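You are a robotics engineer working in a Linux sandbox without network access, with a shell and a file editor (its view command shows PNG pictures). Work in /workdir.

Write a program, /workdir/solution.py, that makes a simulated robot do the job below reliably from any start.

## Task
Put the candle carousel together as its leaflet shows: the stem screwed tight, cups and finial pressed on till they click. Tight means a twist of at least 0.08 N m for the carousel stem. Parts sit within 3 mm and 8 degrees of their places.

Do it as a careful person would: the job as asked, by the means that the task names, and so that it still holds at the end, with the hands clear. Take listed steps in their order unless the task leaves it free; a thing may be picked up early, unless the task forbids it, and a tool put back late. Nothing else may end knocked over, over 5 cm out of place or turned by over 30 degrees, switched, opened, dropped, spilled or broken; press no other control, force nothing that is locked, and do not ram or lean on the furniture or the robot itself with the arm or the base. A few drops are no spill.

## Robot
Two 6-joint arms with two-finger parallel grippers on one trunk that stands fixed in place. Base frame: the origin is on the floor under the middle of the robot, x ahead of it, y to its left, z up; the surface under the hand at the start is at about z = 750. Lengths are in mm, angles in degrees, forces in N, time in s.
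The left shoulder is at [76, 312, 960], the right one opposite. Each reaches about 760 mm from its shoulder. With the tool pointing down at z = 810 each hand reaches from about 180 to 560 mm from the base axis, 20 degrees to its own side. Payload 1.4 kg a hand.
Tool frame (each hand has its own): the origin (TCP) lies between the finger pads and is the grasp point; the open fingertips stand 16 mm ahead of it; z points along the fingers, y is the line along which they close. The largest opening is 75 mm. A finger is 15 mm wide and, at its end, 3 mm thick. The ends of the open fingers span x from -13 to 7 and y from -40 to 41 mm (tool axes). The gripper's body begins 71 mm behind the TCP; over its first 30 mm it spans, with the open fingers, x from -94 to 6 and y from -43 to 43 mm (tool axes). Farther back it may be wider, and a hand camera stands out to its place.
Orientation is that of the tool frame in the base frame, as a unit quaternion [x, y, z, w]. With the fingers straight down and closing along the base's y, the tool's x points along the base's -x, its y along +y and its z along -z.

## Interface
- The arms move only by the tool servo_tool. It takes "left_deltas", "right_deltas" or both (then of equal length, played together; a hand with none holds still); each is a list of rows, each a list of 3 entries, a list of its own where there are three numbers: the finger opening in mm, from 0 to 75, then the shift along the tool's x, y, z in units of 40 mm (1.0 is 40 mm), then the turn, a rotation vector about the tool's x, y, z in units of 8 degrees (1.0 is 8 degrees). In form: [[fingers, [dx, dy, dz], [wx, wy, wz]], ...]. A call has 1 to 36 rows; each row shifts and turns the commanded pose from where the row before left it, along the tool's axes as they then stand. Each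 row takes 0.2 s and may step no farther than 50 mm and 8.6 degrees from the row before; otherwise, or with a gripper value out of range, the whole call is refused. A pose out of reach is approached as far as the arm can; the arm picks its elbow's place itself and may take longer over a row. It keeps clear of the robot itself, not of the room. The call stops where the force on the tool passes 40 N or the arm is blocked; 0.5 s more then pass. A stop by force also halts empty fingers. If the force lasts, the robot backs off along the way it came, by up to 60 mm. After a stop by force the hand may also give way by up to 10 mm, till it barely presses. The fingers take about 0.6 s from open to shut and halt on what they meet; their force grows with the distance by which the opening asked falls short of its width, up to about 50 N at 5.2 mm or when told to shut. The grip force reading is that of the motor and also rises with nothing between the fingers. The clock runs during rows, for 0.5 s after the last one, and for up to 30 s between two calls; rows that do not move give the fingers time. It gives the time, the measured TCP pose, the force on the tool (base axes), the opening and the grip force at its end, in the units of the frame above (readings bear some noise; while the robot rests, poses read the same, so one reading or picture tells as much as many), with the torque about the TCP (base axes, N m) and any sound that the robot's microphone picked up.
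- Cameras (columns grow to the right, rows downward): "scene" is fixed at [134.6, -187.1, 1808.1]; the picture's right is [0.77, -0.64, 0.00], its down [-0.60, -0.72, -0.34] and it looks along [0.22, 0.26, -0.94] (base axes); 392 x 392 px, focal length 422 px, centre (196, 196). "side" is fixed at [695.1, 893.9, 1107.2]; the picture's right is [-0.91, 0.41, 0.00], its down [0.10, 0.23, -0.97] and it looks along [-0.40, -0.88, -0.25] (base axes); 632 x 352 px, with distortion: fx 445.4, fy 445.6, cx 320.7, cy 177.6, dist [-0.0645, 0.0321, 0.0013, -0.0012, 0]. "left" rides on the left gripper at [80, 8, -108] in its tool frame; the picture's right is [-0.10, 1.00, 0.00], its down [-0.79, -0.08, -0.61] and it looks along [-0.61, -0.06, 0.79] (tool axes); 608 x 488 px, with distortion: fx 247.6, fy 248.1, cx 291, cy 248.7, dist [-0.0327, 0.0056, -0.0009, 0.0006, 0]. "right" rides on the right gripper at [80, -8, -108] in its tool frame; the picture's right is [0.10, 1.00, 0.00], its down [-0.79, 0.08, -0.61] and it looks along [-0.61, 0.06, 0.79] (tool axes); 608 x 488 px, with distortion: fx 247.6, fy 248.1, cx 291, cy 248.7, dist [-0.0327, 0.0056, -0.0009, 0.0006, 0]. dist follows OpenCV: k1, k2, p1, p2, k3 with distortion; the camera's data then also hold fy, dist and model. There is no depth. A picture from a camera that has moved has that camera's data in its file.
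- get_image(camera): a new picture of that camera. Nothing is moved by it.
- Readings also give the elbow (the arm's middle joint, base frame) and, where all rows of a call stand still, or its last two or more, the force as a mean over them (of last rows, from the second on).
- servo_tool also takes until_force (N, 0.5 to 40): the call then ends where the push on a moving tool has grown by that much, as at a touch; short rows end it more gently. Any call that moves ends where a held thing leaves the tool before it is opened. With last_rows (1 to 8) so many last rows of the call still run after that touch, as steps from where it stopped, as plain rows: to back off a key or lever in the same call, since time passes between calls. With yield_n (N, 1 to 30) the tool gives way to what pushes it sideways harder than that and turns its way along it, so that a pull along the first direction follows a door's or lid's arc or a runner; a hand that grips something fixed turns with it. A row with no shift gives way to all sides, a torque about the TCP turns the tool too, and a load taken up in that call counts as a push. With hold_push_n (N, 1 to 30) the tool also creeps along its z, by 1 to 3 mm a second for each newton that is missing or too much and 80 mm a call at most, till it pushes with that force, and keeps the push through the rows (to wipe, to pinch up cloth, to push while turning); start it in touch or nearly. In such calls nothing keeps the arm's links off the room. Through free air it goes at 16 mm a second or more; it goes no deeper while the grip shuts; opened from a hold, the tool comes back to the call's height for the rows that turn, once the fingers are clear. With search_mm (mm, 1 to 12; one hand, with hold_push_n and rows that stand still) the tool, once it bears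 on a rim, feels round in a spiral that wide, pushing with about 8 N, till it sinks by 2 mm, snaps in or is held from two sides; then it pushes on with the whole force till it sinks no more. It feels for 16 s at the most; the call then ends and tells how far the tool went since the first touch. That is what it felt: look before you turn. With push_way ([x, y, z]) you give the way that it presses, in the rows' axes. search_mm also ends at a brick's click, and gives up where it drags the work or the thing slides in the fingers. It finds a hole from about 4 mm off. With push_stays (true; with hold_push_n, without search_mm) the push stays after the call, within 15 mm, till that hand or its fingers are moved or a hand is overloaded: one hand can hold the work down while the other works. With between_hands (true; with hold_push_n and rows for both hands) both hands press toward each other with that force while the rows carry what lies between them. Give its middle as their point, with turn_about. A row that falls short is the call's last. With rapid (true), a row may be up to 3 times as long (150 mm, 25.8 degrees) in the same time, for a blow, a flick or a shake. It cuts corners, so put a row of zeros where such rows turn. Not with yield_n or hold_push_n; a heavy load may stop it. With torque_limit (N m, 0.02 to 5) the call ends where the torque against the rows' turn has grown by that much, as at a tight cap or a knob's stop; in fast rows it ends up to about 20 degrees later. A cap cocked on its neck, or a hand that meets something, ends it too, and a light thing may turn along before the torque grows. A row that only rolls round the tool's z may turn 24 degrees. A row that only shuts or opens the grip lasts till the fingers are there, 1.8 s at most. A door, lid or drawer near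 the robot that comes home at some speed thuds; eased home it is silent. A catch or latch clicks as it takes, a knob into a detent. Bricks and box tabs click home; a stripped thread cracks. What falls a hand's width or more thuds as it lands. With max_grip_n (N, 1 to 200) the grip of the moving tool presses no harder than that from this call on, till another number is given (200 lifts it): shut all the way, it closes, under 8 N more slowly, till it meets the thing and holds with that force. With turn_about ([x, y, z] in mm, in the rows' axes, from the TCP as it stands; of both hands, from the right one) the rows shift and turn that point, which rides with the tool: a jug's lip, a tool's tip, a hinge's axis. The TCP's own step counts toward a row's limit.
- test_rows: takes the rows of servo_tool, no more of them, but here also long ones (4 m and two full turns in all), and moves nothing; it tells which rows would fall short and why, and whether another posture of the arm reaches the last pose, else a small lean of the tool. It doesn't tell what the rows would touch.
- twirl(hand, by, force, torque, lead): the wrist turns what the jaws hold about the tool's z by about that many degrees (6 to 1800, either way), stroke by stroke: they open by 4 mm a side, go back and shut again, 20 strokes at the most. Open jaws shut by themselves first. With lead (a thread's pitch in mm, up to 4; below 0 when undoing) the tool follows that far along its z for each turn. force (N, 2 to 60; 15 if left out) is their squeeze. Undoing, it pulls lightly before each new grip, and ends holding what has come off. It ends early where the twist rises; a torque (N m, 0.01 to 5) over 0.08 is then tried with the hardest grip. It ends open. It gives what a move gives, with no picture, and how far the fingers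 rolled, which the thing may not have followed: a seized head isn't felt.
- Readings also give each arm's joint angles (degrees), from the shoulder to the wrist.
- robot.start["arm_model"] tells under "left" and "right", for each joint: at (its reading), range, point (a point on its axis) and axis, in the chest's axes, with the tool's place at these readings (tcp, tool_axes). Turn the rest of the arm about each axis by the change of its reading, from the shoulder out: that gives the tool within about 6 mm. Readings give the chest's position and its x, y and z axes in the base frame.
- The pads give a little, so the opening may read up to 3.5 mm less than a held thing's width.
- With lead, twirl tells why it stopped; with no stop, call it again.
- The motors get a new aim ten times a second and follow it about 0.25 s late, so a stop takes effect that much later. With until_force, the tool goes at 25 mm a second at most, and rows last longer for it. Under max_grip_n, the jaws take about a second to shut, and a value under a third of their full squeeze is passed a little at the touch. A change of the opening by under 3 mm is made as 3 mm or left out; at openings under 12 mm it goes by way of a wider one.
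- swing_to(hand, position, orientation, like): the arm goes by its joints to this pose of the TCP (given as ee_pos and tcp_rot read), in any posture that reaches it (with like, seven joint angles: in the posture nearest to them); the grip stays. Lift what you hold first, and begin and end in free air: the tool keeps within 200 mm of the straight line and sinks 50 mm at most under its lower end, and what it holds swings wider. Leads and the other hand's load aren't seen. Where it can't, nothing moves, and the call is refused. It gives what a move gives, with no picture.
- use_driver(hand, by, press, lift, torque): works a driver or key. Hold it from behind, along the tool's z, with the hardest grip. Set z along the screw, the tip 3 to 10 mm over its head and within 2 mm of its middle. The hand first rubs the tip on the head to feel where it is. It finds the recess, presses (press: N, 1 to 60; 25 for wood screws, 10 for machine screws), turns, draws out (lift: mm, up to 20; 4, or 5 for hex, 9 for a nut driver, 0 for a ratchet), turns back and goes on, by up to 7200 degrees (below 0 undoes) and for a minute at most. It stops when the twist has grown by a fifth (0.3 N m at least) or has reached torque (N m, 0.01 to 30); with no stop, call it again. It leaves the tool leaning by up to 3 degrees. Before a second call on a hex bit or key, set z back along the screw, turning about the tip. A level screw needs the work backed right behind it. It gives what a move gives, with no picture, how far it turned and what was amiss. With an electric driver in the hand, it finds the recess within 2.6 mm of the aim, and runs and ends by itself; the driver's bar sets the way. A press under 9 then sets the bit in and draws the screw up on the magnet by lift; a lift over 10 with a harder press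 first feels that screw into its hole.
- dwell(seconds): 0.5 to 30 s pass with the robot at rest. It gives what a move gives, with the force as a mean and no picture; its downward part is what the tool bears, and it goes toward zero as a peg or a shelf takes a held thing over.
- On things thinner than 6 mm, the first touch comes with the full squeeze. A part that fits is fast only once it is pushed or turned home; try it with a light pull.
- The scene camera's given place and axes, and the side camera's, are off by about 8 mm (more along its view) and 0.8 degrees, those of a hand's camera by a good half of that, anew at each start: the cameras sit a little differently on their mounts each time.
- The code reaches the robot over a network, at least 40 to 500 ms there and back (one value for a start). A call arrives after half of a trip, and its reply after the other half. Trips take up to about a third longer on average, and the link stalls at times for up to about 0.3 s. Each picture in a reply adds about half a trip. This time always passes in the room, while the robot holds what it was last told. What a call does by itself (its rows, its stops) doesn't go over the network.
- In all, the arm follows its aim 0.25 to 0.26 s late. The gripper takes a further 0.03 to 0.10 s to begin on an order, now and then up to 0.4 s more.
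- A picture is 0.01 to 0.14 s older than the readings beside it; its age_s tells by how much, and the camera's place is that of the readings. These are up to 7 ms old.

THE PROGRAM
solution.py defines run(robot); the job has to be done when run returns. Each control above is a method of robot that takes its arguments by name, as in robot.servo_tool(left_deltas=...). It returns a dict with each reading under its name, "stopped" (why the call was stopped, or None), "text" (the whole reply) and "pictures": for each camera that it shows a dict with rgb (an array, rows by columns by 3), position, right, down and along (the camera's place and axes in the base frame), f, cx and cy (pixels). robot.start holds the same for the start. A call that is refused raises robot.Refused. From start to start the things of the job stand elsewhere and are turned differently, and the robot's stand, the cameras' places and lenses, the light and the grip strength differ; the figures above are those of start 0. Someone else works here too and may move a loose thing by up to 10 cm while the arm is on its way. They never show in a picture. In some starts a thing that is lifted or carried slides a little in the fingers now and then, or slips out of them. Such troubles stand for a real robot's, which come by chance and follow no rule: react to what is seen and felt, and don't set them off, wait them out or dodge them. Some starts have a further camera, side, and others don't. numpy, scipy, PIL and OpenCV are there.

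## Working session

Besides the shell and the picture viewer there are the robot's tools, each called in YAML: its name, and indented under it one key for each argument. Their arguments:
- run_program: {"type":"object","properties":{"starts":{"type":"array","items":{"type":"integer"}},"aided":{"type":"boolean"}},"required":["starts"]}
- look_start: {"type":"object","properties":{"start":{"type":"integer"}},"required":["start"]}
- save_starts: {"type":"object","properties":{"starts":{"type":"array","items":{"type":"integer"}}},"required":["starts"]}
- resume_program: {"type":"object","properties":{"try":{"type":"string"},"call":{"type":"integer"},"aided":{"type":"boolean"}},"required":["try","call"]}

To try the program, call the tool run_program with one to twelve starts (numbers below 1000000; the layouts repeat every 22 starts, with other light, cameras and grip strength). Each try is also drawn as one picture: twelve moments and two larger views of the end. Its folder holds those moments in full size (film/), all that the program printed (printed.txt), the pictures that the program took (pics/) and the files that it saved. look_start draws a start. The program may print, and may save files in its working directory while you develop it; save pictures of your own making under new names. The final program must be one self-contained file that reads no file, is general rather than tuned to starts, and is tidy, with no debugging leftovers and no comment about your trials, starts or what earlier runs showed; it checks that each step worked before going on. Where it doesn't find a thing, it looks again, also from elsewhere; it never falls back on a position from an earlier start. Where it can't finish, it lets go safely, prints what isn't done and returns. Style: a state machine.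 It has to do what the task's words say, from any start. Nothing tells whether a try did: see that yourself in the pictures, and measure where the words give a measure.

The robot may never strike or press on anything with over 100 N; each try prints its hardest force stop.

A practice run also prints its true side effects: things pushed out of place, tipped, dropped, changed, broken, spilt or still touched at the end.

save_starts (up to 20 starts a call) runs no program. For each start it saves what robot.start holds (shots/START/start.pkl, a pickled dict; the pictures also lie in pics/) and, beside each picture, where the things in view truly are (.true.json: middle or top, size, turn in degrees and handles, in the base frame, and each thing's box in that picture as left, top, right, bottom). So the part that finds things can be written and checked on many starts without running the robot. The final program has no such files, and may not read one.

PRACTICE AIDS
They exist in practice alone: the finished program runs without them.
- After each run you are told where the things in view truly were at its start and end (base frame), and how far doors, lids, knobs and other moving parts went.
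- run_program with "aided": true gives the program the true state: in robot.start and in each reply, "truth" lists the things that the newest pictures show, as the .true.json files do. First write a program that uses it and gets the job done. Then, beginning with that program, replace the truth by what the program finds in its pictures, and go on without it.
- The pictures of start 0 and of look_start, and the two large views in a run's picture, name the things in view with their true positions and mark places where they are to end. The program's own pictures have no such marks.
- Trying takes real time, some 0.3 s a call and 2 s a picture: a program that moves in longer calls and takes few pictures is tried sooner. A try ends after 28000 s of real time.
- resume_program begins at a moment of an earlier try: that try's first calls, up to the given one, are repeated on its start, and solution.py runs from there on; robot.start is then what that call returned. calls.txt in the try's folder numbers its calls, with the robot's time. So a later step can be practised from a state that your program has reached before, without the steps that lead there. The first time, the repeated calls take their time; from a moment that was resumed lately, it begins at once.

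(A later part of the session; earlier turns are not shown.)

```bash
cd /workdir; cat src/d_arm.py
```

```text
# ---------------------------------------------------------------- the arms

class Trouble(Exception):
    """A step did not go as planned."""


class Astray(Trouble):
    """The plinth is not where it was."""


class Chain:
    """The six joints of an arm: a turret, three pitch joints, a wrist yaw and a roll."""

    def __init__(self, model, chest):
        real = [i for i, axis in enumerate(model['axis']) if length(axis) > 0.5]
        self.real = real
        self.rest, self.range = np.array(model['at'])[real], np.array(model['range'])[real]
        self.origins, self.axes = np.array(model['point'])[real] + chest, unit(np.array(model['axis'])[real])
        self.tool = pose(np.array(model['tcp']) + chest, turn(rotvec(np.array(model['tool_axes']).T)))
        square = self.rest + np.array([0, 0, 0, 0, 90 - self.rest[4], 0])
        self.tool, self.origins, self.axes = self.links(square)
        self.rest = square
        self.plane = np.c_[unit(np.cross(self.axes[1], Z)), Z]
        wrist = self.origins[5] + self.axes[5] * ((self.origins[4] - self.origins[5]) @ self.axes[5])
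        self.wrist = apply(inverse(self.tool), wrist)
        self.wrist_axes = np.c_[self.axes[1], self.axes[4], np.cross(self.axes[1], self.axes[4])]
        self.bones = np.diff(np.vstack([self.origins[:4], wrist]), axis=0) @ self.plane @ [1, 1j]

    def links(self, joints):
        """The tool's pose, and a point and the direction of each joint's axis."""
        moved, origins, axes = np.eye(4), [], []
        for origin, axis, angle in zip(self.origins, self.axes, joints - self.rest):
            origins.append(apply(moved, origin))
            axes.append(moved[:3, :3] @ axis)
            about = turn(axis * angle)
            moved = moved @ pose(origin - about @ origin, about)
        return moved @ self.tool, np.array(origins), np.array(axes)

    def forward(self, joints):
        return self.links(joints)[0]

    def refine(self, joints, tool):
        """The joint angles that agree best with rounded readings of both the joints and the tool."""
        at, origins, axes = self.links(joints)
        rates = np.c_[np.radians(np.cross(axes, at[:3, 3] - origins)), axes]
        return joints + np.linalg.solve(rates @ rates.T + np.eye(6), rates @ twist_between(at, tool))

    def load(self, joints):
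        """The lever of the hand's weight about each joint, in units of 100 mm."""
        tool, origins, axes = self.links(joints)
        return (np.cross(apply(tool, [-40, 0, -120]) - origins, -Z) * axes).sum(axis=1) / 100

    def solve(self, goals):
        """The joint angles for poses of the tool, elbow up; nan where one is too far."""
        axes = goals[..., :3, :3]
        wrist = axes @ self.wrist + goals[..., :3, 3] - self.origins[0]
        turret = np.arctan2(wrist[..., 1], wrist[..., 0]) - np.radians(bearing(self.plane[:, 0]))
        back = Rotation.from_rotvec(-turret[..., None] * Z).as_matrix()
        m = self.wrist_axes.T @ back @ axes @ self.tool[:3, :3].T @ self.wrist_axes
        pitch, yaw = np.arctan2(-m[..., 1, 2], m[..., 2, 2]), np.arcsin(np.clip(m[..., 0, 2], -1, 1))
        roll = np.arctan2(-m[..., 0, 1], m[..., 0, 0]) * np.sign(self.wrist_axes[:, 2] @ self.axes[5])
        shoulder, upper, fore, cuff = self.bones
        span = (back @ wrist[..., None])[..., 0] @ self.plane @ [1, 1j] - shoulder - cuff * np.exp(-1j * pitch)
        cosine = (abs(span) ** 2 + abs(upper) ** 2 - abs(fore) ** 2) / (2 * abs(span) * abs(upper))
        raised = span / abs(span) * abs(upper) * np.exp(1j * np.arccos(np.clip(cosine, -1, 1)))
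        lift, bend = np.angle(upper / raised), np.angle(fore / (span - raised))
        turns = np.stack([turret * self.axes[0, 2], lift, bend - lift, pitch - bend, yaw, roll], axis=-1)
        middle = self.range.mean(axis=1)
        joints = (self.rest + np.degrees(turns) - middle + 180) % 360 - 180 + middle
        return np.where(np.abs(cosine)[..., None] < 1, joints, np.nan)

    def margin(self, joints):
        """Degrees left before the nearest joint limit or the stretched elbow."""
        elbow = joints[..., 2] - self.rest[2] + np.degrees(np.angle(self.bones[1] / self.bones[2]))
        limits = np.minimum(joints - self.range[:, 0], self.range[:, 1] - joints).min(axis=-1)
        return np.nan_to_num(np.minimum(limits, (elbow - 14) / 2), nan=-99)

    def limb(self, joints):
        """Points along the middle of the arm, from the wrist to the shoulder."""
        origins = self.links(joints)[1]
        return np.vstack([np.linspace(origins[4], origins[3], 3), np.linspace(origins[3], origins[2], 8)[1:],
                          np.linspace(origins[2], origins[1], 6)[1:-1]])


class Errors:
    """How an arm's readings differ from the truth: joint offsets, sag and the camera's mount."""

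    MEAN = np.r_[np.zeros(6), 0, 0.12, 0, 0.3, 0.1, 0, np.zeros(6)]
    SPREAD = np.r_[1.0, 1.2, 1.2, 1.6, 1.6, 1.6, 0.01, 0.12, 0.15, 0.3, 0.2, 0.01, 4, 3, 4, 0.35, 0.35, 0.35]
    PLAY = np.array([0.19, 0, 0, 0, 0.09, 0.09])

    def __init__(self, chain, mount):
        self.chain, self.mount, self.values = chain, mount, self.MEAN.copy()

    def bend(self, joints, values):
        return values[:6] + values[6:12] * self.chain.load(joints)

    def tool(self, joints, values=None):
        return self.chain.forward(joints + self.bend(joints, self.values if values is None else values))

    def camera(self, joints, values=None):
        return self.tool(joints, values) @ nudged(self.mount, (self.values if values is None else values)[12:])

    def joints(self, tool):
        true = self.chain.solve(tool)
        return true if np.isnan(true).any() else true - self.bend(true - self.values[:6], self.values)


class Drag:
    """Learns how far each joint's command has to lead it, against friction and against weight."""

    MEAN = np.array([[0.4, 0, 0], [1.2, 0, -0.05], [1.1, 0, -0.1], [0.95, 0, -1.2], [0.75, 0, -0.8], [0.75, 0, 0]])
    SPREAD = np.array([[0.1, 0.05, 0], [0.3, 0.3, 0.1], [0.3, 0.3, 0.1], [0.25, 0.2, 0.6], [0.2, 0.1, 0.6], [0.2, 0.1, 0]])

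    def __init__(self, chain):
        self.chain, self.values = chain, self.MEAN.copy()
        self.covers = [np.diag(spread ** 2) for spread in self.SPREAD]

    def terms(self, joints, way):
        return np.c_[way * np.ones(6), np.ones(6), self.chain.load(joints)]

    def lead(self, joints, way):
        return (self.terms(joints, way) * self.values).sum(axis=1)

    def learn(self, joints, way, misses):
        misses, terms = np.clip(misses, -0.6, 0.6), self.terms(joints, way)
        for j in np.flatnonzero(np.abs(way) > 0.99):
            cover = self.covers[j] + np.diag((self.MEAN[j, 0] * np.array([0.04, 0.06, 0])) ** 2)
            gain = cover @ terms[j] / (terms[j] @ cover @ terms[j] + (0.2 * self.MEAN[j, 0]) ** 2)
            self.values[j] += gain * misses[j]
            self.covers[j] = cover - np.outer(gain, terms[j] @ cover)


def pose_of_camera(picture):
    axes = np.array([picture['right'], picture['down'], picture['along']]).T
    return pose(picture['position'], turn(rotvec(axes)))


class Arm:
    """Moves one hand in true coordinates, and makes up for the friction and give of its joints."""

    STIFFNESS = np.array([1.4, 1.4, 1.4, 0.175, 0.175, 0.175])

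    def __init__(self, robot, side):
        self.robot, self.side, self.partner = robot, side, None
        self.opening, self.weight, self.moves, self.clicked = 75.0, 0.0, 0, False
        self.chain = Chain(robot.start['arm_model'][side], np.array(robot.start['chest position']))
        self.sign = np.sign(self.chain.origins[0, 1])
        self.links = np.array(robot.start[side + '_joint angles'])[self.chain.real]
        self.read(robot.start)
        self.command, self.aimed, self.drag = self.measured, self.joints, Drag(self.chain)
        self.kick, self.lens, self.laden = np.full((6, 2), 1.5), robot.start['pictures'][side], None
        self.errors = Errors(self.chain, inverse(self.measured) @ pose_of_camera(robot.start['pictures'][side]))

    def read(self, reply, own=True):
        self.reply, self.width = reply, reply[self.side + '_width']
        measured = pose(reply[self.side + '_ee_pos'], Rotation.from_quat(reply[self.side + '_tcp_rot']).as_matrix())
        self.joints = self.chain.refine(np.array(reply[self.side + '_joint angles'])[self.chain.real], measured)
        self.measured = self.chain.forward(self.joints)
        self.links = np.clip(self.links, self.joints - Errors.PLAY, self.joints + Errors.PLAY)
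        self.clicked |= own and any(sound in str(reply.get('heard')) for sound in ('snap', 'click'))
        if own and 'commanded pose is now the measured' in reply['text']:
            self.command, self.aimed = self.measured, self.joints
        return reply

    @property
    def tool(self):
        return self.errors.tool(self.links)

    @property
    def camera(self):
        return self.errors.camera(self.links)

    @property
    def hand(self):
        return hand_at(self.side, round(self.width))

    @property
    def body(self):
        """The hand, with the part that it carries."""
        return self.laden or self.hand

    def raised(self, joints, height, folded=0):
        """The posture drawn in toward the shoulder by a share, then lifted by it to a height."""
        joints = joints + folded * np.r_[0, np.array([0, 100, 50]) - joints[1:4], 0, 0]
        while self.chain.forward(joints)[2, 3] < height and joints[1] > -60:
            joints = joints - np.eye(6)[1]
        return joints

    def over(self, tool, height):
        """The pose from which the shoulder alone lowers the tool by a height to the given one."""
        joints = self.errors.joints(tool)
        return self.errors.tool(joints + np.eye(6)[1] * height / self.rates(ORIGIN, joints)[1, 2])

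    def look(self):
        picture = self.robot.get_image(camera=self.side)['pictures'][self.side]
        view = View(picture, self.camera, [(arm.hand, arm.tool) for arm in (self, self.partner)])
        view.arm, view.links = self, self.links
        return view

    def regain(self):
        """Makes the present pose the commanded one: rows are relative, and their small errors add up."""
        here, joints, self.moves = self.measured, self.joints, 0
        try:
            self.read(self.robot.swing_to(hand=self.side, position=list(here[:3, 3]),
                                          orientation=list(Rotation.from_matrix(here[:3, :3]).as_quat())))
        except self.robot.Refused:
            return
        self.command, self.aimed = here, joints

    def aim(self, aims, pause=1, **options):
        """Leads the command through these joint angles, in rows that are short enough."""
        path = [self.aimed]
        for goal in np.clip(aims, self.chain.range[:, 0] + 0.7, self.chain.range[:, 1] - 0.7):
            start = path[-1]
            change = twist_between(self.chain.forward(start), self.chain.forward(goal))
            count = int(max(length(change[:3]) / 44, length(change[3:]) / 7.8) + 1)
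            path += [start + (goal - start) * (i + 1) / count for i in range(count)]
        path = path[1:] + path[-1:] * pause
        for first in range(0, len(path), 36):
            rows = []
            for joints in path[first:first + 36]:
                goal = self.chain.forward(joints)
                step = inverse(self.command) @ goal
                rows.append([self.opening, list(step[:3, 3] / 40), list(rotvec(step[:3, :3]) / 8)])
                self.command, self.aimed = goal, joints
            reply = self.read(self.robot.servo_tool(**{self.side + '_deltas': rows}, **options))
            self.partner.read(reply, own=False)
            self.moves += 1
            if 'out of reach' in reply['text']:
                self.regain()
                raise Trouble('the ' + self.side + ' arm fell short')
            if reply['stopped']:
                raise Trouble(reply['stopped'])
        return self.reply

    def steer(self, waypoints, stride=30, free=True, **options):
        """Leads the joints through waypoints against their friction, and lets them rest at the end."""
        if np.isnan(waypoints).any():
            raise Trouble('out of reach')
        if free and self.moves > 20 and np.abs(waypoints[-1] - self.links).max() > 10:
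            self.regain()
        path, last = [], self.links
        for joints in waypoints:
            shift = length(self.chain.forward(joints)[:3, 3] - self.chain.forward(last)[:3, 3])
            count = int(max(shift / stride, np.abs(joints - last).max() / 5) + 1)
            path += [last + (joints - last) * (i + 1) / count for i in range(count)]
            last = joints
        aims, last, slack, way = [], self.links, self.joints - self.links, np.zeros(6)
        for joints in path:
            share = np.clip((joints - last) / 0.03, -1, 1)
            way, slack = way * (1 - np.abs(share)) + share, slack * (1 - np.abs(share)) + share * Errors.PLAY
            aims.append(joints + slack + self.lead(joints, way))
            last = joints
        reply = self.aim(aims + aims[-1:] * 3 + [last + slack + self.lead(last, 0)], **options)
        if free:
            self.drag.learn(self.joints, way, aims[-1] - self.joints - self.lead(self.joints, way))
        return reply

    def line(self, start, goal, step=20):
        """Joint angles along the straight way between two true poses."""
        change = twist_between(start, goal)
        count = int(max(length(change[:3]) / step, length(change[3:]) / 5) + 1)
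        return [self.errors.joints(nudged(start, change * (i + 1) / count)) for i in range(count)]

    def slide(self, goal, step=20, **options):
        return self.steer(self.line(self.tool, goal, step), **options)

    def rates(self, point, joints=None):
        """How far a point of the tool frame moves for one degree of each joint."""
        tool, origins, axes = self.chain.links(self.links if joints is None else joints)
        return np.radians(np.cross(axes, apply(tool, point) - origins))

    def strain(self, point, force, joints=None):
        """How far each joint's command has to lead for a point of the tool frame to exert force."""
        return np.degrees(self.rates(point, joints)) @ force / 1000 / self.STIFFNESS

    def lead(self, joints, way):
        return self.drag.lead(joints, way) + self.strain(np.zeros(3), Z * self.weight, joints)

    def relax(self):
        """Lets each joint's command rest where the joint stands."""
        return self.aim([self.joints + self.lead(self.joints, 0)], pause=2)

    def step(self, changes, **options):
        """Turns some joints by small angles, {joint: degrees}, and leaves the others as they are."""
        return self.steer([self.links + [changes.get(j, 0) for j in range(6)]], stride=4, **options)

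    def tap(self, changes):
        """Like step, but by a short pulse, which moves a sticking joint in finer steps."""
        before, rest = self.links, self.joints + self.lead(self.joints, 0)
        angles = np.array([changes.get(j, 0) for j in range(6)])
        way, sides = np.sign(angles), (np.arange(6), (angles > 0).astype(int))
        slack = np.abs(self.links + way * Errors.PLAY - self.joints)
        pulse = self.drag.values[:, 0] * self.kick[sides] + 2.5 * (np.abs(angles) + slack)
        pulse = np.minimum(pulse, 38 / np.maximum(np.linalg.norm(self.rates(ORIGIN), axis=1), 1))
        self.aim([rest + way * pulse, rest], pause=0)
        gain = np.abs(way) * np.clip(1.5 * way * (angles - self.links + before), -0.4, 0.25)
        self.kick[sides] = np.clip(self.kick[sides] + gain, 0.8, [2.4, 2.4, 2.4, 3.5, 3.5, 3.5])

    def trim(self, point, goal, tolerance=0.5, tries=14):
        """Turns the wrist till the shoulder alone would lower a point of the tool frame onto goal."""
        for left in range(tries, -1, -1):
            rates, miss = self.rates(point), goal - apply(self.tool, point)
            level = lambda v: (v - rates[1] * v[2] / rates[1, 2])[:2]
            wrist = np.array([level(rates[3]), level(rates[4])])
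            if length(level(miss)) < tolerance or not left:
                return length(level(miss))
            need = np.linalg.solve(wrist @ wrist.T + 0.1 * np.eye(2), wrist @ level(miss))
            changes = {joint: angle for joint, angle, rate in zip((3, 4), need, wrist)
                       if abs(angle) * length(rate) > 0.6 * tolerance}
            (self.step if np.abs(need).max() > 0.7 else self.tap)(changes)

    def lower(self, point, by, **options):
        """Lowers a point of the tool frame by the shoulder alone."""
        return self.step({1: -by / self.rates(point)[1, 2]}, **options)

    def settle(self, point, goal, tolerance=1.0):
        """Brings a point of the tool frame down onto goal from a little above it."""
        self.trim(point, goal, tolerance)
        for _ in range(8):
            above = apply(self.tool, point)[2] - goal[2]
            if above > 9:
                self.lower(point, above - 4)
            elif abs(above) > tolerance:
                self.tap({1: -np.clip(above, -3, 3) / self.rates(point)[1, 2]})
            elif self.trim(point, goal, tolerance, 0) > tolerance:
                self.trim(point, goal, tolerance, 4)
            else:
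                break
        return length(apply(self.tool, point) - goal)

    def push(self, point, down, rub=0.0, aside=ORIGIN):
        """Presses down with a point of the tool frame, while a sideways force of `rub` circles twice."""
        lead = self.strain(point, aside - down * Z)
        lead += self.joints + self.lead(self.joints, np.clip(lead / self.drag.values[:, 0], -1, 1) * np.eye(6)[1])
        circles = [lead + self.strain(point, rub * min(angle / 480, 1) * heading(angle))
                   for angle in range(120, 840, 60) if rub]
        return self.aim([*np.linspace(self.aimed, lead, 3)[1:], *circles, lead], pause=2)

    def grip(self, opening, **options):
        self.opening = float(opening)
        return self.aim([self.aimed], pause=2, **options)
```

```bash
cd /workdir; cat src/f_scene.py src/fz_find.py
```

```text
# ---------------------------------------------------------------- the scene

class Hold:
    """One way to have a part between the fingers; `held` is its pose in the tool frame, `point` where it is gripped."""

    def __init__(self, held, point, cost=0.0):
        self.held, self.point, self.cost = held, point, cost

    def tools(self, at, spins=np.arange(0, 360, 10)):
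        """The poses of the tool, all round the part's axis, that have this hold on it."""
        about = np.tile(np.eye(4), (len(spins), 1, 1))
        about[:, :3, :3] = Rotation.from_rotvec(np.outer(spins, Z), degrees=True).as_matrix()
        return at @ about @ inverse(self.held)


class Kind:
    """A kind of loose part. It is gripped on `band`, a span of heights, and can lie at `rests`."""

    def __init__(self, shapes, band, weight, squeeze, rests):
        self.shape, self.band, self.weight, self.squeeze, self.rests = shapes[0], band, weight, squeeze, rests
        self.name, self.members = self.shape.name, [(shape, pose()) for shape in shapes]
        self.points = np.vstack([shape.points for shape in shapes])
        self.width = 2 * float(np.interp(np.mean(band), self.shape.profile[1:-1, 1], self.shape.profile[1:-1, 0]))
        self.reach = max(shape.radius for shape in shapes)
        self.girth = 0.65 * self.reach
        self.middle, self.opening = Z * self.shape.height / 2, round(self.width) + 12

    def holds(self):
        """The holds that give the pads enough of the band and keep the fingers off the rest."""
        closed, holds = Hand('left', self.width), []
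        wider = self.points[np.linalg.norm(self.points[:, :2], axis=1) > self.width / 2 + 1]
        line = np.outer(np.linspace(*self.band, 30), Z)
        heights = np.mean(self.band) + np.array([0, 0.25]) * min(np.ptp(self.band), 16)
        for lean, height, ahead in itertools.product(range(-150, 151, 10), heights, (2, 7, 10, 13)):
            axes, point = tool_axes(0, lean).T, np.array([-1.0, 0, ahead])
            hold = Hold(pose(point - axes[:, 2] * height, axes), point)
            pad = closed.distance(apply(hold.held, line) + Y * (self.width / 2 + 1.2)) < 0
            firm = closed.distance(apply(hold.held, line) + Y * (self.width / 2 + 1.2) + Z * 2.5) < 0
            touch = (pad.mean() + firm.mean()) / 2 * np.ptp(self.band)
            spare = closed.distance(apply(hold.held, wider)).min() if len(wider) else 9
            if touch > 5 and spare > 0.8 and apply(hold.held, self.points)[:, 2].min() > -48:
                hold.cost = 60 / touch + 12 * np.exp(-spare / 1.5) + 0.15 * ahead
                holds.append(hold)
        return holds

    def resting(self, middle, ground, tilt, direction):
        """Its pose with its middle over a point, tipped by tilt toward a bearing, on the ground."""
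        axes = turn(Z * direction) @ turn(Y * tilt)
        foot = np.asarray(middle, float)[:2] - (axes @ self.middle)[:2]
        lowest = (self.shape.profile @ [-np.sin(np.radians(tilt)), np.cos(np.radians(tilt))]).min()
        return pose(np.r_[foot, ground - lowest], axes)

    def fit(self, views, at, others, shift=4.0, search=False):
        """Fits a part that rests near a pose."""
        lying, axes = at[2, 2] < 0.9, turn(Z * bearing(at[:3, 2]))
        turns = [0.01, 6 if len(self.rests) > 2 else 1, 12] if lying else [0.3, 0.3, 8 if self.reach > 30 else 0.01]
        return Fit(views, self.members, at, [shift, shift, 1.5, *turns], axes, others, search=search)


STEMS = Kind([STEM, NEEDLE], (96, 111), 1.3, 200, (0, 90))
CUPS = Kind([CUP, SOCKET], (12.5, 28), 0.5, 200, (0, 59, 111))
TREES = Kind([TREE], (2, 24), 0.1, 30, (0, 90))
CANDLES = Kind([CANDLE], (32, 54), 0.1, 20, (0, 90))
WHEELS = Kind([WHEEL, BLADES], (10, 21), 0.4, 30, (0,))
FINIALS = Kind([FINIAL], (1, 15.3), 0.1, 200, (0, 90))


class Thing:
    """One part; the pose of a fitted part is relative to the plinth."""

    def __init__(self, kind, at, step=None):
        self.kind, self.pose, self.step, self.merit = kind, at, step, 0.0

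    @property
    def middle(self):
        return apply(self.pose, self.kind.middle)

    @property
    def axis(self):
        return apply(self.pose, np.outer(np.linspace(0.6, 1.4, 5), self.kind.middle))

    @property
    def tilt(self):
        return angle_between(self.pose[:3, 2], Z)

    @property
    def shapes(self):
        return [(shape, self.pose) for shape, _ in self.kind.members]


class Scene:
    """What stands on the table: fixtures, loose parts, and the plinth with the parts fitted to it."""

    LIMB, ARM_GAP = 42, 22
    TRUNK = [(Block((140, 450), 200), pose([45, 0, 880])), (Block((70, 70), 1200), pose([-50, 0, 2000])),
             (Block((60, 60), 200), pose([60, 300, 1010])), (Block((60, 60), 200), pose([60, -300, 1010]))]

    def __init__(self, calibration):
        self.calibration, self.loose, self.fitted, self.sheet, self.floor = calibration, [], [], None, TABLE_Z

    @property
    def plinth(self):
        return self.calibration.marks.get('plinth')

    @property
    def fixtures(self):
        """The boards, the rack of the candles and the leaflet, each with its pose."""
        if self.sheet is None:
            return []
        candles, trimmings = (self.calibration.marks[mark] for mark in BOARDS)
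        return [(BOARD, candles), (BOARD, trimmings), (RACK, candles @ RACK_PLACE), (SHEET, self.sheet)]

    @property
    def assembly(self):
        """The shapes on the plinth, each with its pose on it."""
        taken = [thing.pose[:2, 3] for thing in self.fitted]
        bare = [(pin, at) for pin, at in BARE_PLINTH if all(length(at[:2, 3] - place) > 9 for place in taken)]
        return bare + [placed for thing in self.fitted for placed in thing.shapes]

    def shapes(self, without=None):
        """All shapes with their poses in the base frame."""
        return ([(shape, self.plinth @ at) for shape, at in self.assembly if self.plinth is not None]
                + [placed for thing in self.loose if thing is not without for placed in thing.shapes])

    def screens(self, without=None):
        """All that may hide something."""
        return self.shapes(without) + self.fixtures + [(PLINTH, shifted(self.plinth, -Z))]

    def beside_plinth(self, points):
        return np.linalg.norm(points[..., :2] - self.plinth[:2, 3], axis=-1) - PLINTH.radius - 2

    def above_ground(self, points):
        gaps = [block.distance(apply(inverse(at), points)) for block, at in self.fixtures + self.TRUNK]
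        if self.plinth is not None:
            gaps.append(np.maximum(self.beside_plinth(points), points[:, 2] - PLINTH_Z))
        return np.min(gaps + [points[:, 2] - self.floor], axis=0)

    def ground(self, places, margin=0):
        """The height of the table, or of what lies on it within a margin, at each place."""
        heights = np.where(self.beside_plinth(places) < margin, PLINTH_Z, TABLE_Z)
        for block, at in self.fixtures[:3]:
            aside = (np.abs(apply(inverse(at), places)) - block.high)[..., :2].max(axis=-1)
            heights = np.maximum(heights, at[2, 3] * (aside < margin))
        return heights

    def has_room(self, thing):
        """Whether the thing keeps out of the other parts."""
        others = self.loose + [Thing(other.kind, self.plinth @ other.pose) for other in self.fitted]
        return all(cdist(thing.axis, other.axis).min() > (thing.kind.girth + other.kind.girth) for other in others)

    def obstacles(self, without=None, arms=()):
        """Points to keep away from, each with a radius; arms are (arm, joints) pairs."""
        balls = [np.c_[apply(at, shape.points), np.full(len(shape.points), 0.5)] for shape, at in self.shapes(without)]
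        for arm, joints in arms:
            hand, limb = apply(arm.errors.tool(joints), arm.body.points[::2]), arm.chain.limb(joints)
            balls += [np.c_[hand, np.full(len(hand), self.ARM_GAP)],
                      np.c_[limb, np.full(len(limb), self.LIMB + self.ARM_GAP)]]
        return np.vstack(balls + [np.zeros((1, 4))])

    def clearance(self, hand, tool, obstacles, limb=None):
        """How far the hand, and the limb behind it, are from the ground and from the obstacles."""
        local = apply(inverse(tool), obstacles[:, :3])
        near = (np.abs(local - [10, 0, -50]) < [150, 110, 190] + obstacles[:, 3:]).all(axis=1)
        gap = min(self.above_ground(apply(tool, hand.points)).min(), 40)
        if near.any():
            gap = min(gap, (hand.distance(local[near]) - obstacles[near, 3]).min())
        high = obstacles[obstacles[:, 2] > 850]
        if limb is not None and len(high):
            gap = min(gap, (cdist(limb, high[:, :3]) - high[:, 3]).min() - self.LIMB)
        return gap


# ---------------------------------------------------------------- finding things

def grid(middle, half):
    """Places 4 mm apart on the floor plan, in rows and columns."""
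    xs, ys = (np.arange(-reach, reach + 1, 4) + at for at, reach in zip(middle, half))
    return np.dstack([*np.meshgrid(xs, ys, indexing='ij'), np.zeros((len(xs), len(ys)))])


TABLE = grid((540, 0), (340, 500))


def votes(views, colour, places, shapes=()):
    """How much the views, above all the near ones, show a material at those places that no shape hides."""
    points, total, weights = places.reshape(-1, 3), 0, 0.03
    for view in views:
        weight = np.minimum(250 / np.linalg.norm(points - view.camera[:3, 3], axis=1), 1.3) ** 4
        weight = (weight * (view.shows(points) & view.reaches(points, shapes))).reshape(places.shape[:2])
        total += weight * sample(view.material(colour), view.project(points).reshape(*weight.shape, 2))
        weights += weight
    return total / weights


def find_patch(shares, block, yaws):
    """The score and the pose on the floor plan at which a block's footprint fits a map of the table best."""
    patch, best = grid((0, 0), [4 * int(block.size / 4 + 5)] * 2), (-np.inf, None)
    for yaw in yaws:
        gap = block.distance(patch @ turn(Z * yaw) - 5 * Z)
        inside, around = gap < 0, (gap > 0) & (gap < 20)
        scores = cv2.filter2D(shares, -1, inside / inside.sum() - around / around.sum(), borderType=cv2.BORDER_REPLICATE)
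        if scores.max() > best[0]:
            best = scores.max(), pose(TABLE.reshape(-1, 3)[scores.argmax()], turn(Z * yaw))
    return best


def find_boards(views):
    """The poses of the board with the candles and of the other one; None if one is not seen."""
    wood, boards = votes(views, 'wood', TABLE + BOARD_Z * Z), []
    for _ in BOARDS:
        score, at = find_patch(wood, BOARD, range(0, 180, 6))
        if score < 0.45:
            return None
        at = Fit(views, [(BOARD, pose())], shifted(at, BOARD_Z * Z), [5, 5, 0.3, 0.05, 0.05, 3], search=False).pose
        wood[BOARD.distance(apply(inverse(at), TABLE + BOARD_Z * Z)) < 8] = 0
        boards.append(at)
    candles = lambda at: votes(views, 'red', apply(at @ RACK_PLACE, grid((0, 0), RACK.high) + 20 * Z)).mean()
    return max(((first @ pose(axes=turn(Z * yaw)), second) for first, second in (boards, boards[::-1]) for yaw in (0, 180)),
               key=lambda pair: candles(pair[0]))


def find_sheet(views):
    """The pose of the leaflet, known by the line along its foot."""
    at = find_patch(votes(views, 'paper', TABLE + TABLE_Z * Z), SHEET_FOOT, range(-45, 46, 3))[1]
    return at @ pose([-SHEET_FOOT.high[0], 0, TABLE_Z]) @ SHEET_PLACE


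def find_carousel(view, scene):
    """A fit of the plinth with what is on it, wherever it stands; None if the view doesn't show it."""
    if not scene.fitted:
        fit = find_plinth(view)
        if fit and scene.plinth is not None and fit.pose[:3, 0] @ scene.plinth[:3, 0] < 0:
            fit.pose = fit.pose @ pose(axes=turn(Z * 180))
        return fit
    places = grid(scene.plinth[:2, 3], (140, 140)) + PLINTH_Z * Z
    shares = np.min([cv2.GaussianBlur(votes([view], 'brass', places + h * Z), (0, 0), 1.5) for h in (8, 60, 103)], axis=0)
    middle = places.reshape(-1, 3)[shares.argmax()]
    fit = max((Fit([view], scene.assembly, pose(middle, turn(Z * yaw)), [4, 4, 3, 0.5, 0.5, 4]) for yaw in range(0, 360, 12)),
              key=lambda fit: fit.merit)
    return fit if fit.match > 0.5 else None


class Finder:
    """Looks for loose parts in some views; the parts that the scene already has are left aside."""

    def __init__(self, scene, views, places=TABLE):
        self.scene, self.views, self.places = scene, views, places

    def floor(self, kind, tilt, places, margin=0):
        """What a part would rest on; upright candles stand deep in their rack."""
        ground = self.scene.ground(places, margin)
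        return np.where((ground > PLINTH_Z + 5) & (kind is CANDLES and not tilt), BOARD_Z, ground)

    def leads(self, kind, tilt, count):
        """The places with most of the kind's material where a part at this rest would have it."""
        height = kind.resting(ORIGIN, 0, tilt, 0)[2] @ np.r_[kind.middle if tilt else Z * np.mean(kind.band), 1]
        places = self.places + (self.floor(kind, tilt, self.places) + height)[..., None] * Z
        shares = cv2.GaussianBlur(votes(self.views, kind.shape.colour, places, self.scene.screens()), (0, 0), kind.reach / 9)
        peaks = np.flatnonzero((shares >= cv2.dilate(shares, np.ones((7, 7)))) & (shares > 0.06))
        return places.reshape(-1, 3)[sorted(peaks, key=lambda i: -shares.flat[i])[:count]]

    def identify(self, kind, tilt, place):
        """The best fit of a part at one of its rests near a place."""
        near = [(shape, at) for shape, at in self.scene.screens() if length(at[:3, 3] - place) < shape.size + 90]
        around = ring(place, 8, (0, 6))
        rating = lambda view: (view.shows(around) & view.reaches(around, near)).mean() ** 2 / length(view.camera[:3, 3] - place)
        best = max(map(rating, self.views))
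        views = [view for view in sorted(self.views, key=rating)[-4:] if rating(view) >= 0.6 * best]
        turns, guesses = range(0, 360, 24) if tilt else range(0, 45, 9) if kind is WHEELS else [0], []
        for ground, turned in itertools.product({float(self.floor(kind, tilt, place, m)) for m in (-9, 9)}, turns):
            at = kind.resting(place, ground, tilt, turned)
            scores, shifts = zip(*(match_colour([view], kind.members, at, near, np.diag([4.0, 4, 0])) for view in views))
            guesses.append((np.mean(scores) - 0.02 * length(np.std(shifts, axis=0)), shifted(at, np.mean(shifts, axis=0))))
        things = [Thing(kind, kind.fit(views, at, near).pose) for _, at in sorted(guesses, key=lambda guess: -guess[0])[:2]]
        for thing in things:
            thing.merit = np.mean([kind.fit([view], thing.pose, near, 2.5, True).merit for view in views])
        return max(things, key=lambda thing: thing.merit)

    def find(self, kind, count, least=0.45):
        """Adds up to so many parts of a kind to the scene, the clearest first, and returns them."""
        things = [self.identify(kind, tilt, place) for tilt in kind.rests for place in self.leads(kind, tilt, count + 2)]
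        found = []
        for thing in sorted(things, key=lambda thing: -thing.merit):
            if len(found) < count and thing.merit > least and self.scene.has_room(thing):
                found.append(thing)
                self.scene.loose.append(thing)
        return found
```

```bash
cd /workdir; cat src/g_plan.py
```

```text
# ---------------------------------------------------------------- planning

Move = collections.namedtuple('Move', 'cost arm hold pick place')
Site = collections.namedtuple('Site', 'pose rise sweep press aimed', defaults=(30, 0, 0, False))


def spun(at, centre, angle, rise=0):
    """Poses turned about the upright through centre, and raised."""
    about = turn(Z * angle)
    return pose(centre - about @ centre + Z * rise, about) @ at


class Planner:
    """Finds holds, postures and ways that the arms can reach and that touch nothing."""

    RELAY = 18

    def __init__(self, scene, arms):
        self.scene, self.arms = scene, arms

    @staticmethod
    def effort(arm, tools):
        """The cost of each pose of the tool for the joints; inf if it is out of reach."""
        joints = arm.chain.solve(tools) - arm.errors.values[:6]
        margin = arm.chain.margin(joints)
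        cost = 12 * np.exp(-np.maximum(margin - 3, 0) / 4) + 3 * np.nan_to_num((joints[..., 4] - 90) / 55) ** 4
        return np.where((margin > 3) & (tools[..., 2, 2] < -0.3), cost, np.inf)

    def stances(self, arm, hold, site):
        """The tool's poses for this hold at a site, with their cost for the joints, cheapest first."""
        tools, centre = hold.tools(site.pose), site.pose[:3, 3]
        cost = np.max([self.effort(arm, spun(tools, centre, -angle, rise))
                       for angle, rise in {(0, 0), (0, site.rise), (site.sweep / 2, 0), (site.sweep, 0)}], axis=0)
        cost += (tools[:, 2, 1] / 0.2) ** 2 + site.press * (1 - tools[:, 2, 2] ** 2)
        if site.aimed:
            eye = apply(inverse(hold.held), arm.errors.mount[:3, 3])
            cost += 5 * ramp(angle_between(eye, Z), 35, 15)
        return [(cost[i], tools[i]) for i in np.argsort(cost) if np.isfinite(cost[i])]

    def risk(self, arm, hand, tool, site, obstacles):
        """The cost of the hand's nearness to things while it comes to a site and works there."""
        gap = np.inf
        for angle, rise in sorted({(0, 0), (0, site.rise / 2), (0, site.rise + 15), (site.sweep / 2, 0), (site.sweep, 0)}):
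            at = spun(tool, site.pose[:3, 3], -angle, rise)
            gap = min(gap, self.scene.clearance(hand, at, obstacles))
            if gap < 0.5:
                return np.inf
        gap = min(gap, self.scene.clearance(hand, tool, obstacles, arm.chain.limb(arm.chain.solve(tool))))
        sight = np.linspace(apply(tool, arm.errors.mount[:3, 3]), site.pose[:3, 3] + site.rise / 2 * Z, 12)[:-3]
        blind = site.aimed and cdist(sight, obstacles[:, :3]).min() < 10
        return 25 * np.exp(-gap / 3) + 3 * np.exp(-gap / 10) + 6 * blind if gap >= 0.5 else np.inf

    def stance(self, arm, kind, stances, site, obstacles, bound=np.inf):
        """The cheapest of these stances, all told, as (cost, tool)."""
        hand, best = hand_at(arm.side, kind.opening), (bound, None)
        for cost, tool in stances:
            if cost >= best[0]:
                break
            cost += self.risk(arm, hand, tool, site, obstacles)
            if cost < best[0]:
                best = cost, tool
        return best if best[1] is not None else (np.inf, None)

    def move(self, thing, source, goal, arms=None, bound=90):
        """The cheapest way for one hand to take the thing at one site and put it down at another."""
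        kind, obstacles, options, best = thing.kind, self.scene.obstacles(without=thing), [], None
        for arm, hold in itertools.product(arms or self.arms, kind.holds):
            picks = self.stances(arm, hold, source)
            places = picks and self.stances(arm, hold, goal)
            if places:
                options.append((hold.cost + picks[0][0] + places[0][0], arm, hold, picks, places))
        for least, arm, hold, picks, places in sorted(options, key=lambda option: option[0]):
            if least >= bound:
                break
            taking, pick = self.stance(arm, kind, picks, source, obstacles, bound - hold.cost - places[0][0])
            if pick is not None:
                putting, place = self.stance(arm, kind, places, goal, obstacles, bound - hold.cost - taking)
                if place is not None:
                    bound = hold.cost + taking + putting
                    best = Move(bound, arm, hold, pick, place)
        return best

    def stages(self, thing, tilt):
        """Free places on the table, between the arms, where the thing can be put down at one of its rests."""
        obstacles = self.scene.obstacles(without=thing)[:, :2]
        spots = [spot for spot in box((320, 290, 350), (60, -60, 150, -150), [TABLE_Z])
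                 if self.scene.above_ground(ring(spot, 45, [1])).min() > 0.9 and cdist([spot[:2]], obstacles).min() > 60]
        return [Site(thing.kind.resting(spot, TABLE_Z, tilt, direction), 20)
                for spot in spots[:2 if tilt else 4] for direction in (range(0, 360, 45) if tilt else [0])]

    def route(self, thing, goal, bound):
        """The first move toward the goal, where it ends, and the cost of all; None if there is no way."""
        source, best = Site(thing.pose), None
        move = self.move(thing, source, goal, bound=min(bound, 90))
        if move:
            best, bound = (move, goal, move.cost), move.cost
        for tilt in thing.kind.rests:
            for stage in self.stages(thing, tilt):
                spare = bound - self.RELAY * (2 if tilt else 1)
                first = spare > 15 and self.move(thing, source, stage, bound=min(spare - 8, 90))
                second = first and self.onward(thing, stage, goal)
                if first and first.cost + second < spare:
                    bound -= spare - first.cost - second
                    best = first, stage, bound
        return best

    def onward(self, thing, stage, goal):
        """The cost of going on from a place on the table, by way of standing upright if need be."""
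        move = self.move(thing, stage, goal)
        if move or stage.pose[2, 2] > 0.99:
            return move.cost if move else np.inf
        moves = [self.move(thing, stage, upright) for upright in self.stages(thing, 0)[:2]]
        return min([move.cost for move in moves if move], default=np.inf) + self.RELAY + 20

    def vantage(self, arm, points, taste, partner_postures=(), without=None):
        """The way to a pose from which the arm's camera sees the points; taste rates lines of sight."""
        target, mount = points.mean(axis=0), arm.errors.mount
        yaws = bearing(target - arm.chain.origins[0]) + np.arange(-90, 91, 15)
        axes = np.array([tool_axes(yaw, tilt) for yaw in yaws for tilt in range(-20, 71, 10)])
        spots = box((0, 35, 70), (-110, -55, 0, 55, 110), range(60, 261, 40))
        tools = np.tile(np.eye(4), (len(axes), len(spots), 1, 1))
        tools[..., :3, :3], tools[..., :3, 3] = axes[:, None], target - np.einsum('aij,sj->asi', axes, spots)
        tools = tools.reshape(-1, 4, 4)
        cameras = tools @ mount
        sights = target - cameras[:, :3, 3]
        aside = 1 - (unit(sights) * cameras[:, :3, 2]).sum(axis=1)
        cost = self.effort(arm, tools) / 3 + np.linalg.norm(sights, axis=1) / 40 + 6 * aside + taste(unit(sights))
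        cost[self.scene.above_ground(tools[:, :3, 3]) < 50] = np.inf
        partner, hand = arm.partner, hand_at(arm.side, 75)
        obstacles = self.scene.obstacles(arms=[(partner, joints) for joints in partner_postures or [partner.links]])
        screens = [(partner.body, partner.errors.tool(joints)) for joints in partner_postures[:1] or [partner.links]]
        shapes, queue, tried = self.scene.shapes(without), [(cost[i], False, i) for i in np.argsort(cost)[:3000]], []
        while queue and np.isfinite(queue[0][0]) and len(tried) < 8:
            total, rated, i = heapq.heappop(queue)
            if not rated:
                if self.scene.clearance(hand, tools[i], obstacles, arm.chain.limb(arm.chain.solve(tools[i]))) > 18:
                    view = Sight(arm.lens, cameras[i], [(hand, tools[i])] + screens)
                    hidden = 1 - (view.shows(points, 6) & view.reaches(points, shapes)).mean()
                    heapq.heappush(queue, (total + 12 * hidden, True, i))
            elif all(length(tools[i, :3, 3] - place) > 50 for place in tried):
                way = self.way(arm, tools[i], -4)
                if way is not None:
                    return way
                tried.append(tools[i, :3, 3])
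        return None

    def way(self, arm, goal, least=-12):
        """Joint waypoints to a pose of the tool, over everything that stands between; None if there is none."""
        start, end = arm.links, arm.errors.joints(goal)
        if arm.chain.margin(end) < 1:
            return None
        obstacles = self.scene.obstacles(arms=[(arm.partner, arm.partner.links)])
        ways = [[end]]
        for folded, height in itertools.product((0, 0.5, 1), range(830, 1080, 35)):
            ways.append([arm.raised(start, height), arm.raised(start, height, folded),
                         arm.raised(end, height, folded), arm.raised(end, height), end])
        best = least, None
        for waypoints in ways:
            spare = self.spare(arm, [start] + waypoints, obstacles, best[0])
            if spare >= 0:
                return waypoints
            if spare > best[0]:
                best = spare, waypoints
        return best[1]

    def spare(self, arm, waypoints, obstacles, bound):
        """By how much a way keeps more than the wanted distance, which is least near its ends."""
        path = np.vstack([np.linspace(p, q, int(np.abs(q - p).max() / 2.5) + 2)[1:]
                          for p, q in zip(waypoints[:-1], waypoints[1:])])
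        gap = lambda joints, tool: self.scene.clearance(arm.body, tool, obstacles, arm.chain.limb(joints))
        ends = [(tool[:3, 3], gap(joints, tool)) for joints in (waypoints[0], waypoints[-1])
                for tool in [arm.errors.tool(joints)]]
        spare = np.inf
        for joints in path[np.argsort(np.arange(len(path)) % 4, kind='stable')]:
            tool = arm.errors.tool(joints)
            wanted = min(22, *(own - 2 + 0.1 * length(tool[:3, 3] - place) for place, own in ends))
            spare = min(spare, gap(joints, tool) - wanted)
            if spare <= bound:
                break
        return spare
```

```bash
cd /workdir; sed -n 1,300p src/h_job.py
```

```text
# ---------------------------------------------------------------- the job

class Step:
    """One part to fit: its seat on the plinth, the height over it where it enters, and how it goes home."""

    def __init__(self, kind, seat, entry, finish):
        self.kind, self.seat, self.entry, self.finish = kind, seat, entry, finish


LEAFLET = ([Step(STEMS, ORIGIN, 8.0, 'turn')]
           + [Step(CUPS, place, 5.3, 'press') for place in STUD_PLACES]
           + [Step(TREES, place, 11.5, 'sink') for place in DOWEL_PLACES]
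           + [Step(CANDLES, place + 12.5 * Z, 14.5, 'sink') for place in STUD_PLACES]
           + [Step(WHEELS, 110.5 * Z, 29.0, 'sink'), Step(FINIALS, 132 * Z, 7.5, 'press')])
STROKE, THREAD = 60, 1440


def along(azimuth, dip):
    """Rates lines of sight by how near they run to one direction."""
    way = heading(azimuth) * np.cos(np.radians(dip)) - Z * np.sin(np.radians(dip))
    return lambda sights: 25 * (1 - sights @ way)


def steep(sights):
    return 8 * (1 + sights[:, 2])


class Skills:
    """What the job knows, and the ways to move and to look that its states share."""

    def __init__(self, robot):
        self.robot, self.arms = robot, [Arm(robot, 'left'), Arm(robot, 'right')]
        self.arms[0].partner, self.arms[1].partner = self.arms[::-1]
        self.calibration = Calibration(self.arms)
        self.scene = Scene(self.calibration)
        self.planner = Planner(self.scene, self.arms)
        self.step = self.thing = self.move = self.site = self.held = self.target = self.turned = None
        self.arm, self.hint, self.views, self.watched = self.arms[0], np.array([500.0, 0, BOARD_Z]), [], False
        self.tries = collections.Counter()

    @property
    def todo(self):
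        done = [thing.step for thing in self.scene.fitted]
        return [step for step in LEAFLET if step not in done]

    @property
    def missing(self):
        """How many parts of each kind are needed and not known."""
        needed = collections.Counter(step.kind for step in self.todo)
        return needed - collections.Counter(thing.kind for thing in self.scene.loose)

    @property
    def holding(self):
        return self.arm.laden is not None and -5 < self.arm.width - self.thing.kind.width < 3

    @property
    def seat(self):
        """Where the present step's part belongs."""
        finish = self.step.finish
        return Site(self.scene.plinth @ pose(self.step.seat), self.step.entry + 16, STROKE * (finish == 'turn'),
                    30 * (finish == 'press'), True)

    def travel(self, arm, goal):
        way = self.planner.way(arm, goal)
        if way is None:
            raise Trouble('no free way for the ' + arm.side + ' arm')
        arm.steer(way)

    def park(self, arm):
        goal = pose([300, arm.sign * 400, 990], tool_axes(0, 10))
        if length(arm.tool[:3, 3] - goal[:3, 3]) > 40:
            self.travel(arm, goal)

    def lift(self, by):
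        self.arm.slide(shifted(self.arm.tool, by * Z), step=8)

    def peer(self, arm, points, taste, **options):
        """Takes the arm to where it sees the points well, if there is such a place."""
        way = self.planner.vantage(arm, points, taste, **options)
        if way is not None:
            arm.opening = 75.0
            arm.steer(way)
        return way is not None

    def scan(self, arm, spot, radius, lines):
        """Views of a patch of the table along lines of sight: (turn from the arm's own direction, dip)."""
        ahead = bearing(spot - arm.chain.origins[0])
        return [arm.look() for azimuth, dip in lines if self.peer(arm, ring(spot, radius), along(ahead + azimuth, dip))]

    def anchor(self, view, marks=BOARDS + ('plinth',)):
        """Learns where the view was taken from, by the landmarks that it shows well."""
        view.camera = view.arm.errors.camera(view.links)
        for mark in marks:
            at, members = self.calibration.marks[mark], self.scene.assembly if mark == 'plinth' else [(BOARD, pose())]
            if length(at[:3, 3] - view.camera[:3, 3]) < 450 and view.shows(ring(at[:3, 3], 70)).mean() > 0.7:
                others = [(shape, self.scene.plinth @ local) for shape, local in self.scene.assembly]
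                others = self.scene.fixtures[2:3] + [placed for thing in self.scene.loose for placed in thing.shapes] + others * (mark != 'plinth')
                fit = Fit([view], members, at, [5, 5, 4, 0.8, 0.8, 1.5], others=others)
                note(self, 'anchor', mark, round(fit.match, 2), twist_between(at, fit.pose).round(1))
                if fit.match > 0.55:
                    self.calibration.loosen(mark, 0.5, 0.3)
                    self.calibration.see(view, mark, fit)

    def gather(self, views, places):
        """Looks in some views for the parts that are missing."""
        for kind, count in sorted(self.missing.items(), key=lambda item: -item[0].shape.height - 3 * item[0].reach):
            for thing in Finder(self.scene, views, places).find(kind, count):
                note(self, 'found', kind.name, round(thing.merit, 2), thing.middle.round(), round(thing.tilt))
                self.credit(thing)

    def credit(self, thing):
        """Counts a loose part as fitted if it sits on a seat where it needs no more than that."""
        at = inverse(self.scene.plinth) @ thing.pose
        for step in self.todo:
            if step.kind is thing.kind and step.finish == 'sink' and length(at[:3, 3] - step.seat) < 4 and thing.tilt < 7:
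                self.scene.loose.remove(thing)
                return self.scene.fitted.append(Thing(step.kind, shifted(at, step.seat - at[:3, 3]), step))

    def register(self, arm, others=(), yaws=(0,)):
        """A new view and the pose of the plinth as its camera sees it; None for the pose if it isn't there."""
        view, fit = arm.look(), None
        for yaw in yaws:
            start = self.scene.plinth @ pose(axes=turn(Z * yaw))
            trial = Fit([view], self.scene.assembly, start, [4, 4, 4, 0.7, 0.7, 2], others=others)
            fit = trial if fit is None or trial.match > fit.match else fit
            if fit.match > 0.65:
                break
        view.match, view.moved = fit.match, twist_between(self.scene.plinth, fit.pose)
        if fit.match < 0.35:
            return view, None
        seen = inverse(view.camera) @ fit.pose
        self.calibration.see(view, 'plinth', fit)
        return view, seen

    def registered(self, others=()):
        """New views of the working hand and of the watching one, their cameras placed by the plinth."""
        pairs = [self.register(arm, others) for arm in [self.arm.partner] * self.watched + [self.arm]][::-1]
        if all(seen is None for _, seen in pairs):
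            raise Astray('the plinth is not where it was')
        for view, seen in pairs:
            view.camera = view.arm.errors.camera(view.links) if seen is None else self.scene.plinth @ inverse(seen)
        return [view for view, seen in pairs if seen is not None or view.arm is self.arm]

    def see_held(self, views):
        """Sees how the part now sits in the fingers, where it may have slid, and returns its pose."""
        kind, tool, point, others = self.thing.kind, views[0].tool, self.move.hold.point, self.scene.shapes()
        spin = 2 if kind is WHEELS else 0.01
        start = tool @ self.held
        fit = Fit(views, kind.members, start, [2.5, 2.5, 2.5, 2, 2, spin], start[:3, :3], others)
        if fit.merit < 0.5:
            starts = [tool @ pose(point, turn(Y * angle)) @ pose(-point) @ self.held for angle in range(-48, 49, 12)]
            slid = max((Fit(views, kind.members, at, [4, 4, 5, 5, 5, 4 * spin], at[:3, :3], others) for at in starts),
                       key=lambda each: each.merit)
            fit = slid if slid.merit > fit.merit + 0.08 else fit
        self.merit = fit.merit
        if fit.merit < 0.22 or not self.holding:
            raise Trouble('the ' + kind.name + ' is not seen in the fingers')
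        self.held = inverse(tool) @ fit.pose
        self.arm.laden = Hand(self.arm.side, self.arm.width, apply(self.held, kind.points))
        return fit.pose

    def gauge(self, tag=''):
        """Sees how far the held part's foot is from its seat."""
        views = self.registered(Thing(self.thing.kind, self.arm.tool @ self.held).shapes)
        at = self.see_held(views)
        miss = at[:3, 3] - self.seat.pose[:3, 3]
        self.target = apply(self.arm.tool, self.held[:3, 3]) - miss
        note(self, tag, 'm', np.array([v.match for v in views] + [self.merit]), 'miss', miss, 'lean', at[:2, 2] * 57, 'own', views[0].moved[:3].round(1), views=views, part=at)
        return miss

    def aligned(self, tool, foot, axis=Z):
        """The pose of the tool nearest to this one that has the held part's foot there and its axis that way."""
        axes = swing(tool[:3, :3] @ self.held[:3, 2], axis) @ tool[:3, :3]
        return pose(foot - axes @ self.held[:3, 3], axes)

    def slid(self):
        """Whether the part sits so differently in the fingers that the move has to be planned anew."""
        planned = self.move.hold.held
        return angle_between(planned[:3, 2], self.held[:3, 2]) > 8 or length(planned[:3, 3] - self.held[:3, 3]) > 6

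    def close(self, at):
        """Grips the part, which was seen at a pose."""
        arm, kind, point = self.arm, self.thing.kind, self.move.hold.point
        arm.grip(0, max_grip_n=kind.squeeze)
        self.held = inverse(arm.tool) @ at
        self.held[1, 3] -= apply(self.held, apply(inverse(self.held), point) * Z)[1]
        arm.laden, arm.clicked = Hand(arm.side, arm.width, apply(self.held, kind.points)), False
        if not self.holding:
            arm.laden = None
            raise Trouble('the fingers have missed the ' + kind.name)

    def let_go(self, opening):
        self.arm.weight = 0
        self.arm.relax()
        self.arm.laden = None
        self.arm.grip(opening)


class Job(Skills):
    """The state machine: each state is a method that returns the name of the next one."""

    def run(self):
        state = 'survey'
        while state:
            try:
                if state != 'give_up' and self.exhausted(state):
                    state = 'give_up'
                mark(self, state)
                state = getattr(self, state)()
            except (Trouble, self.robot.Refused) as trouble:
                print(state + ':', trouble)
                state = None if state == 'give_up' else 'relocate' if isinstance(trouble, Astray) and state != 'relocate' else 'recover'
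        if self.todo:
            print('Not done:', ', '.join(step.kind.name for step in self.todo))

    def exhausted(self, state):
        """Counts the visits to a state, and tells whether they are too many."""
        limits = {'survey': 3, 'recover': 45, 'choose': 90, 'carry': 90, 'search': 30, 'relocate': 8, 'review': 4}
        self.tries[state] += 1
        return self.tries[state] > limits.get(state, 150)

    # ---- finding the parts

    def survey(self):
        """Looks over the table from above, and finds the plinth, the boards, the leaflet and the parts."""
        scene, calibration, views = self.scene, self.calibration, []
        for arm in self.arms:
            self.park(arm)
        scene.floor, scene.loose, located = BOARD_Z + 149, [], False
        for arm in self.arms:
            own, fits = [], 0
            for line in ((0, 70), (-40, 50), (45, 50), (0, 55), (25, 65), (-25, 65), (0, 85)):
                if fits < 3:
                    own += self.scan(arm, scene.plinth[:3, 3] if located else np.array([500.0, 30, PLINTH_Z]), 70, [line])
                    fit = own and find_carousel(own[-1], scene)
                    note(self, 'survey', arm.side, fit and round(fit.match, 2))
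                    if fit:
                        if not located:
                            calibration.place('plinth', fit.pose, PLINTH_Z)
                        calibration.see(own[-1], 'plinth', fit)
                        fits, located = fits + 1, True
            if fits:
                calibration.see_fingers(arm, own[:3])
                side = (scene.plinth[1, 3] + arm.sign * 270) * Y + BOARD_Z * Z
                own += self.scan(arm, side + 470 * X, 130, ((-45, 55), (0, 80), (45, 55)))
                own += self.scan(arm, side + 610 * X, 90, ((0, 90),))
            self.park(arm)
            if not fits:
                raise Trouble('the ' + arm.side + ' hand does not see the plinth')
            views += own
        for view in views:
            view.camera = view.arm.errors.camera(view.links)
        boards = find_boards(views)
        if boards is None:
            raise Trouble('the boards are not seen')
        for name, at in zip(BOARDS, boards):
            calibration.place(name, at, BOARD_Z)
        scene.sheet = find_sheet(views)
        for view in views:
            self.anchor(view, BOARDS)
        for view in views:
            view.camera = view.arm.errors.camera(view.links)
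        self.gather(views, TABLE)
        note(self, 'surveyed', survey=views)
        return 'search'

    def search(self):
        """Looks from one place after another, the likeliest first, till no part is missing."""
        spots = sorted(box((330, 470, 610), range(-360, 361, 180), [BOARD_Z]), key=lambda spot: length(spot - self.hint))
        for spot in [self.hint] + spots:
            if not self.missing:
                break
            arm = self.arms[int(spot[1] < self.scene.plinth[1, 3])]
            self.park(arm.partner)
            self.scene.floor = BOARD_Z + max(kind.shape.height for kind in self.missing) + 30 * (STEMS in self.missing)
            views = self.scan(arm, spot, 100, ((-30, 70), (30, 70)))
            for view in views:
                self.anchor(view)
            if views:
                self.gather(views, grid(spot[:2], (200, 200)))
        self.scene.floor = TABLE_Z
        return 'survey' if self.missing else 'choose'

    def relocate(self):
        """Finds the plinth again with the free hand."""
        arm = self.arm.partner
        if not self.holding:
            self.park(self.arm)
        for line in ((0, 55), (-35, 45), (35, 45)):
            for view in self.scan(arm, self.scene.plinth[:3, 3] + 50 * Z, 130, [line]):
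                fit = find_carousel(view, self.scene)
                if fit:
                    self.calibration.place('plinth', fit.pose, PLINTH_Z)
                    self.calibration.see(view, 'plinth', fit)
                    return 'recover'
        raise Trouble('the plinth is not seen')

    # ---- fetching a part

    def choose(self):
```

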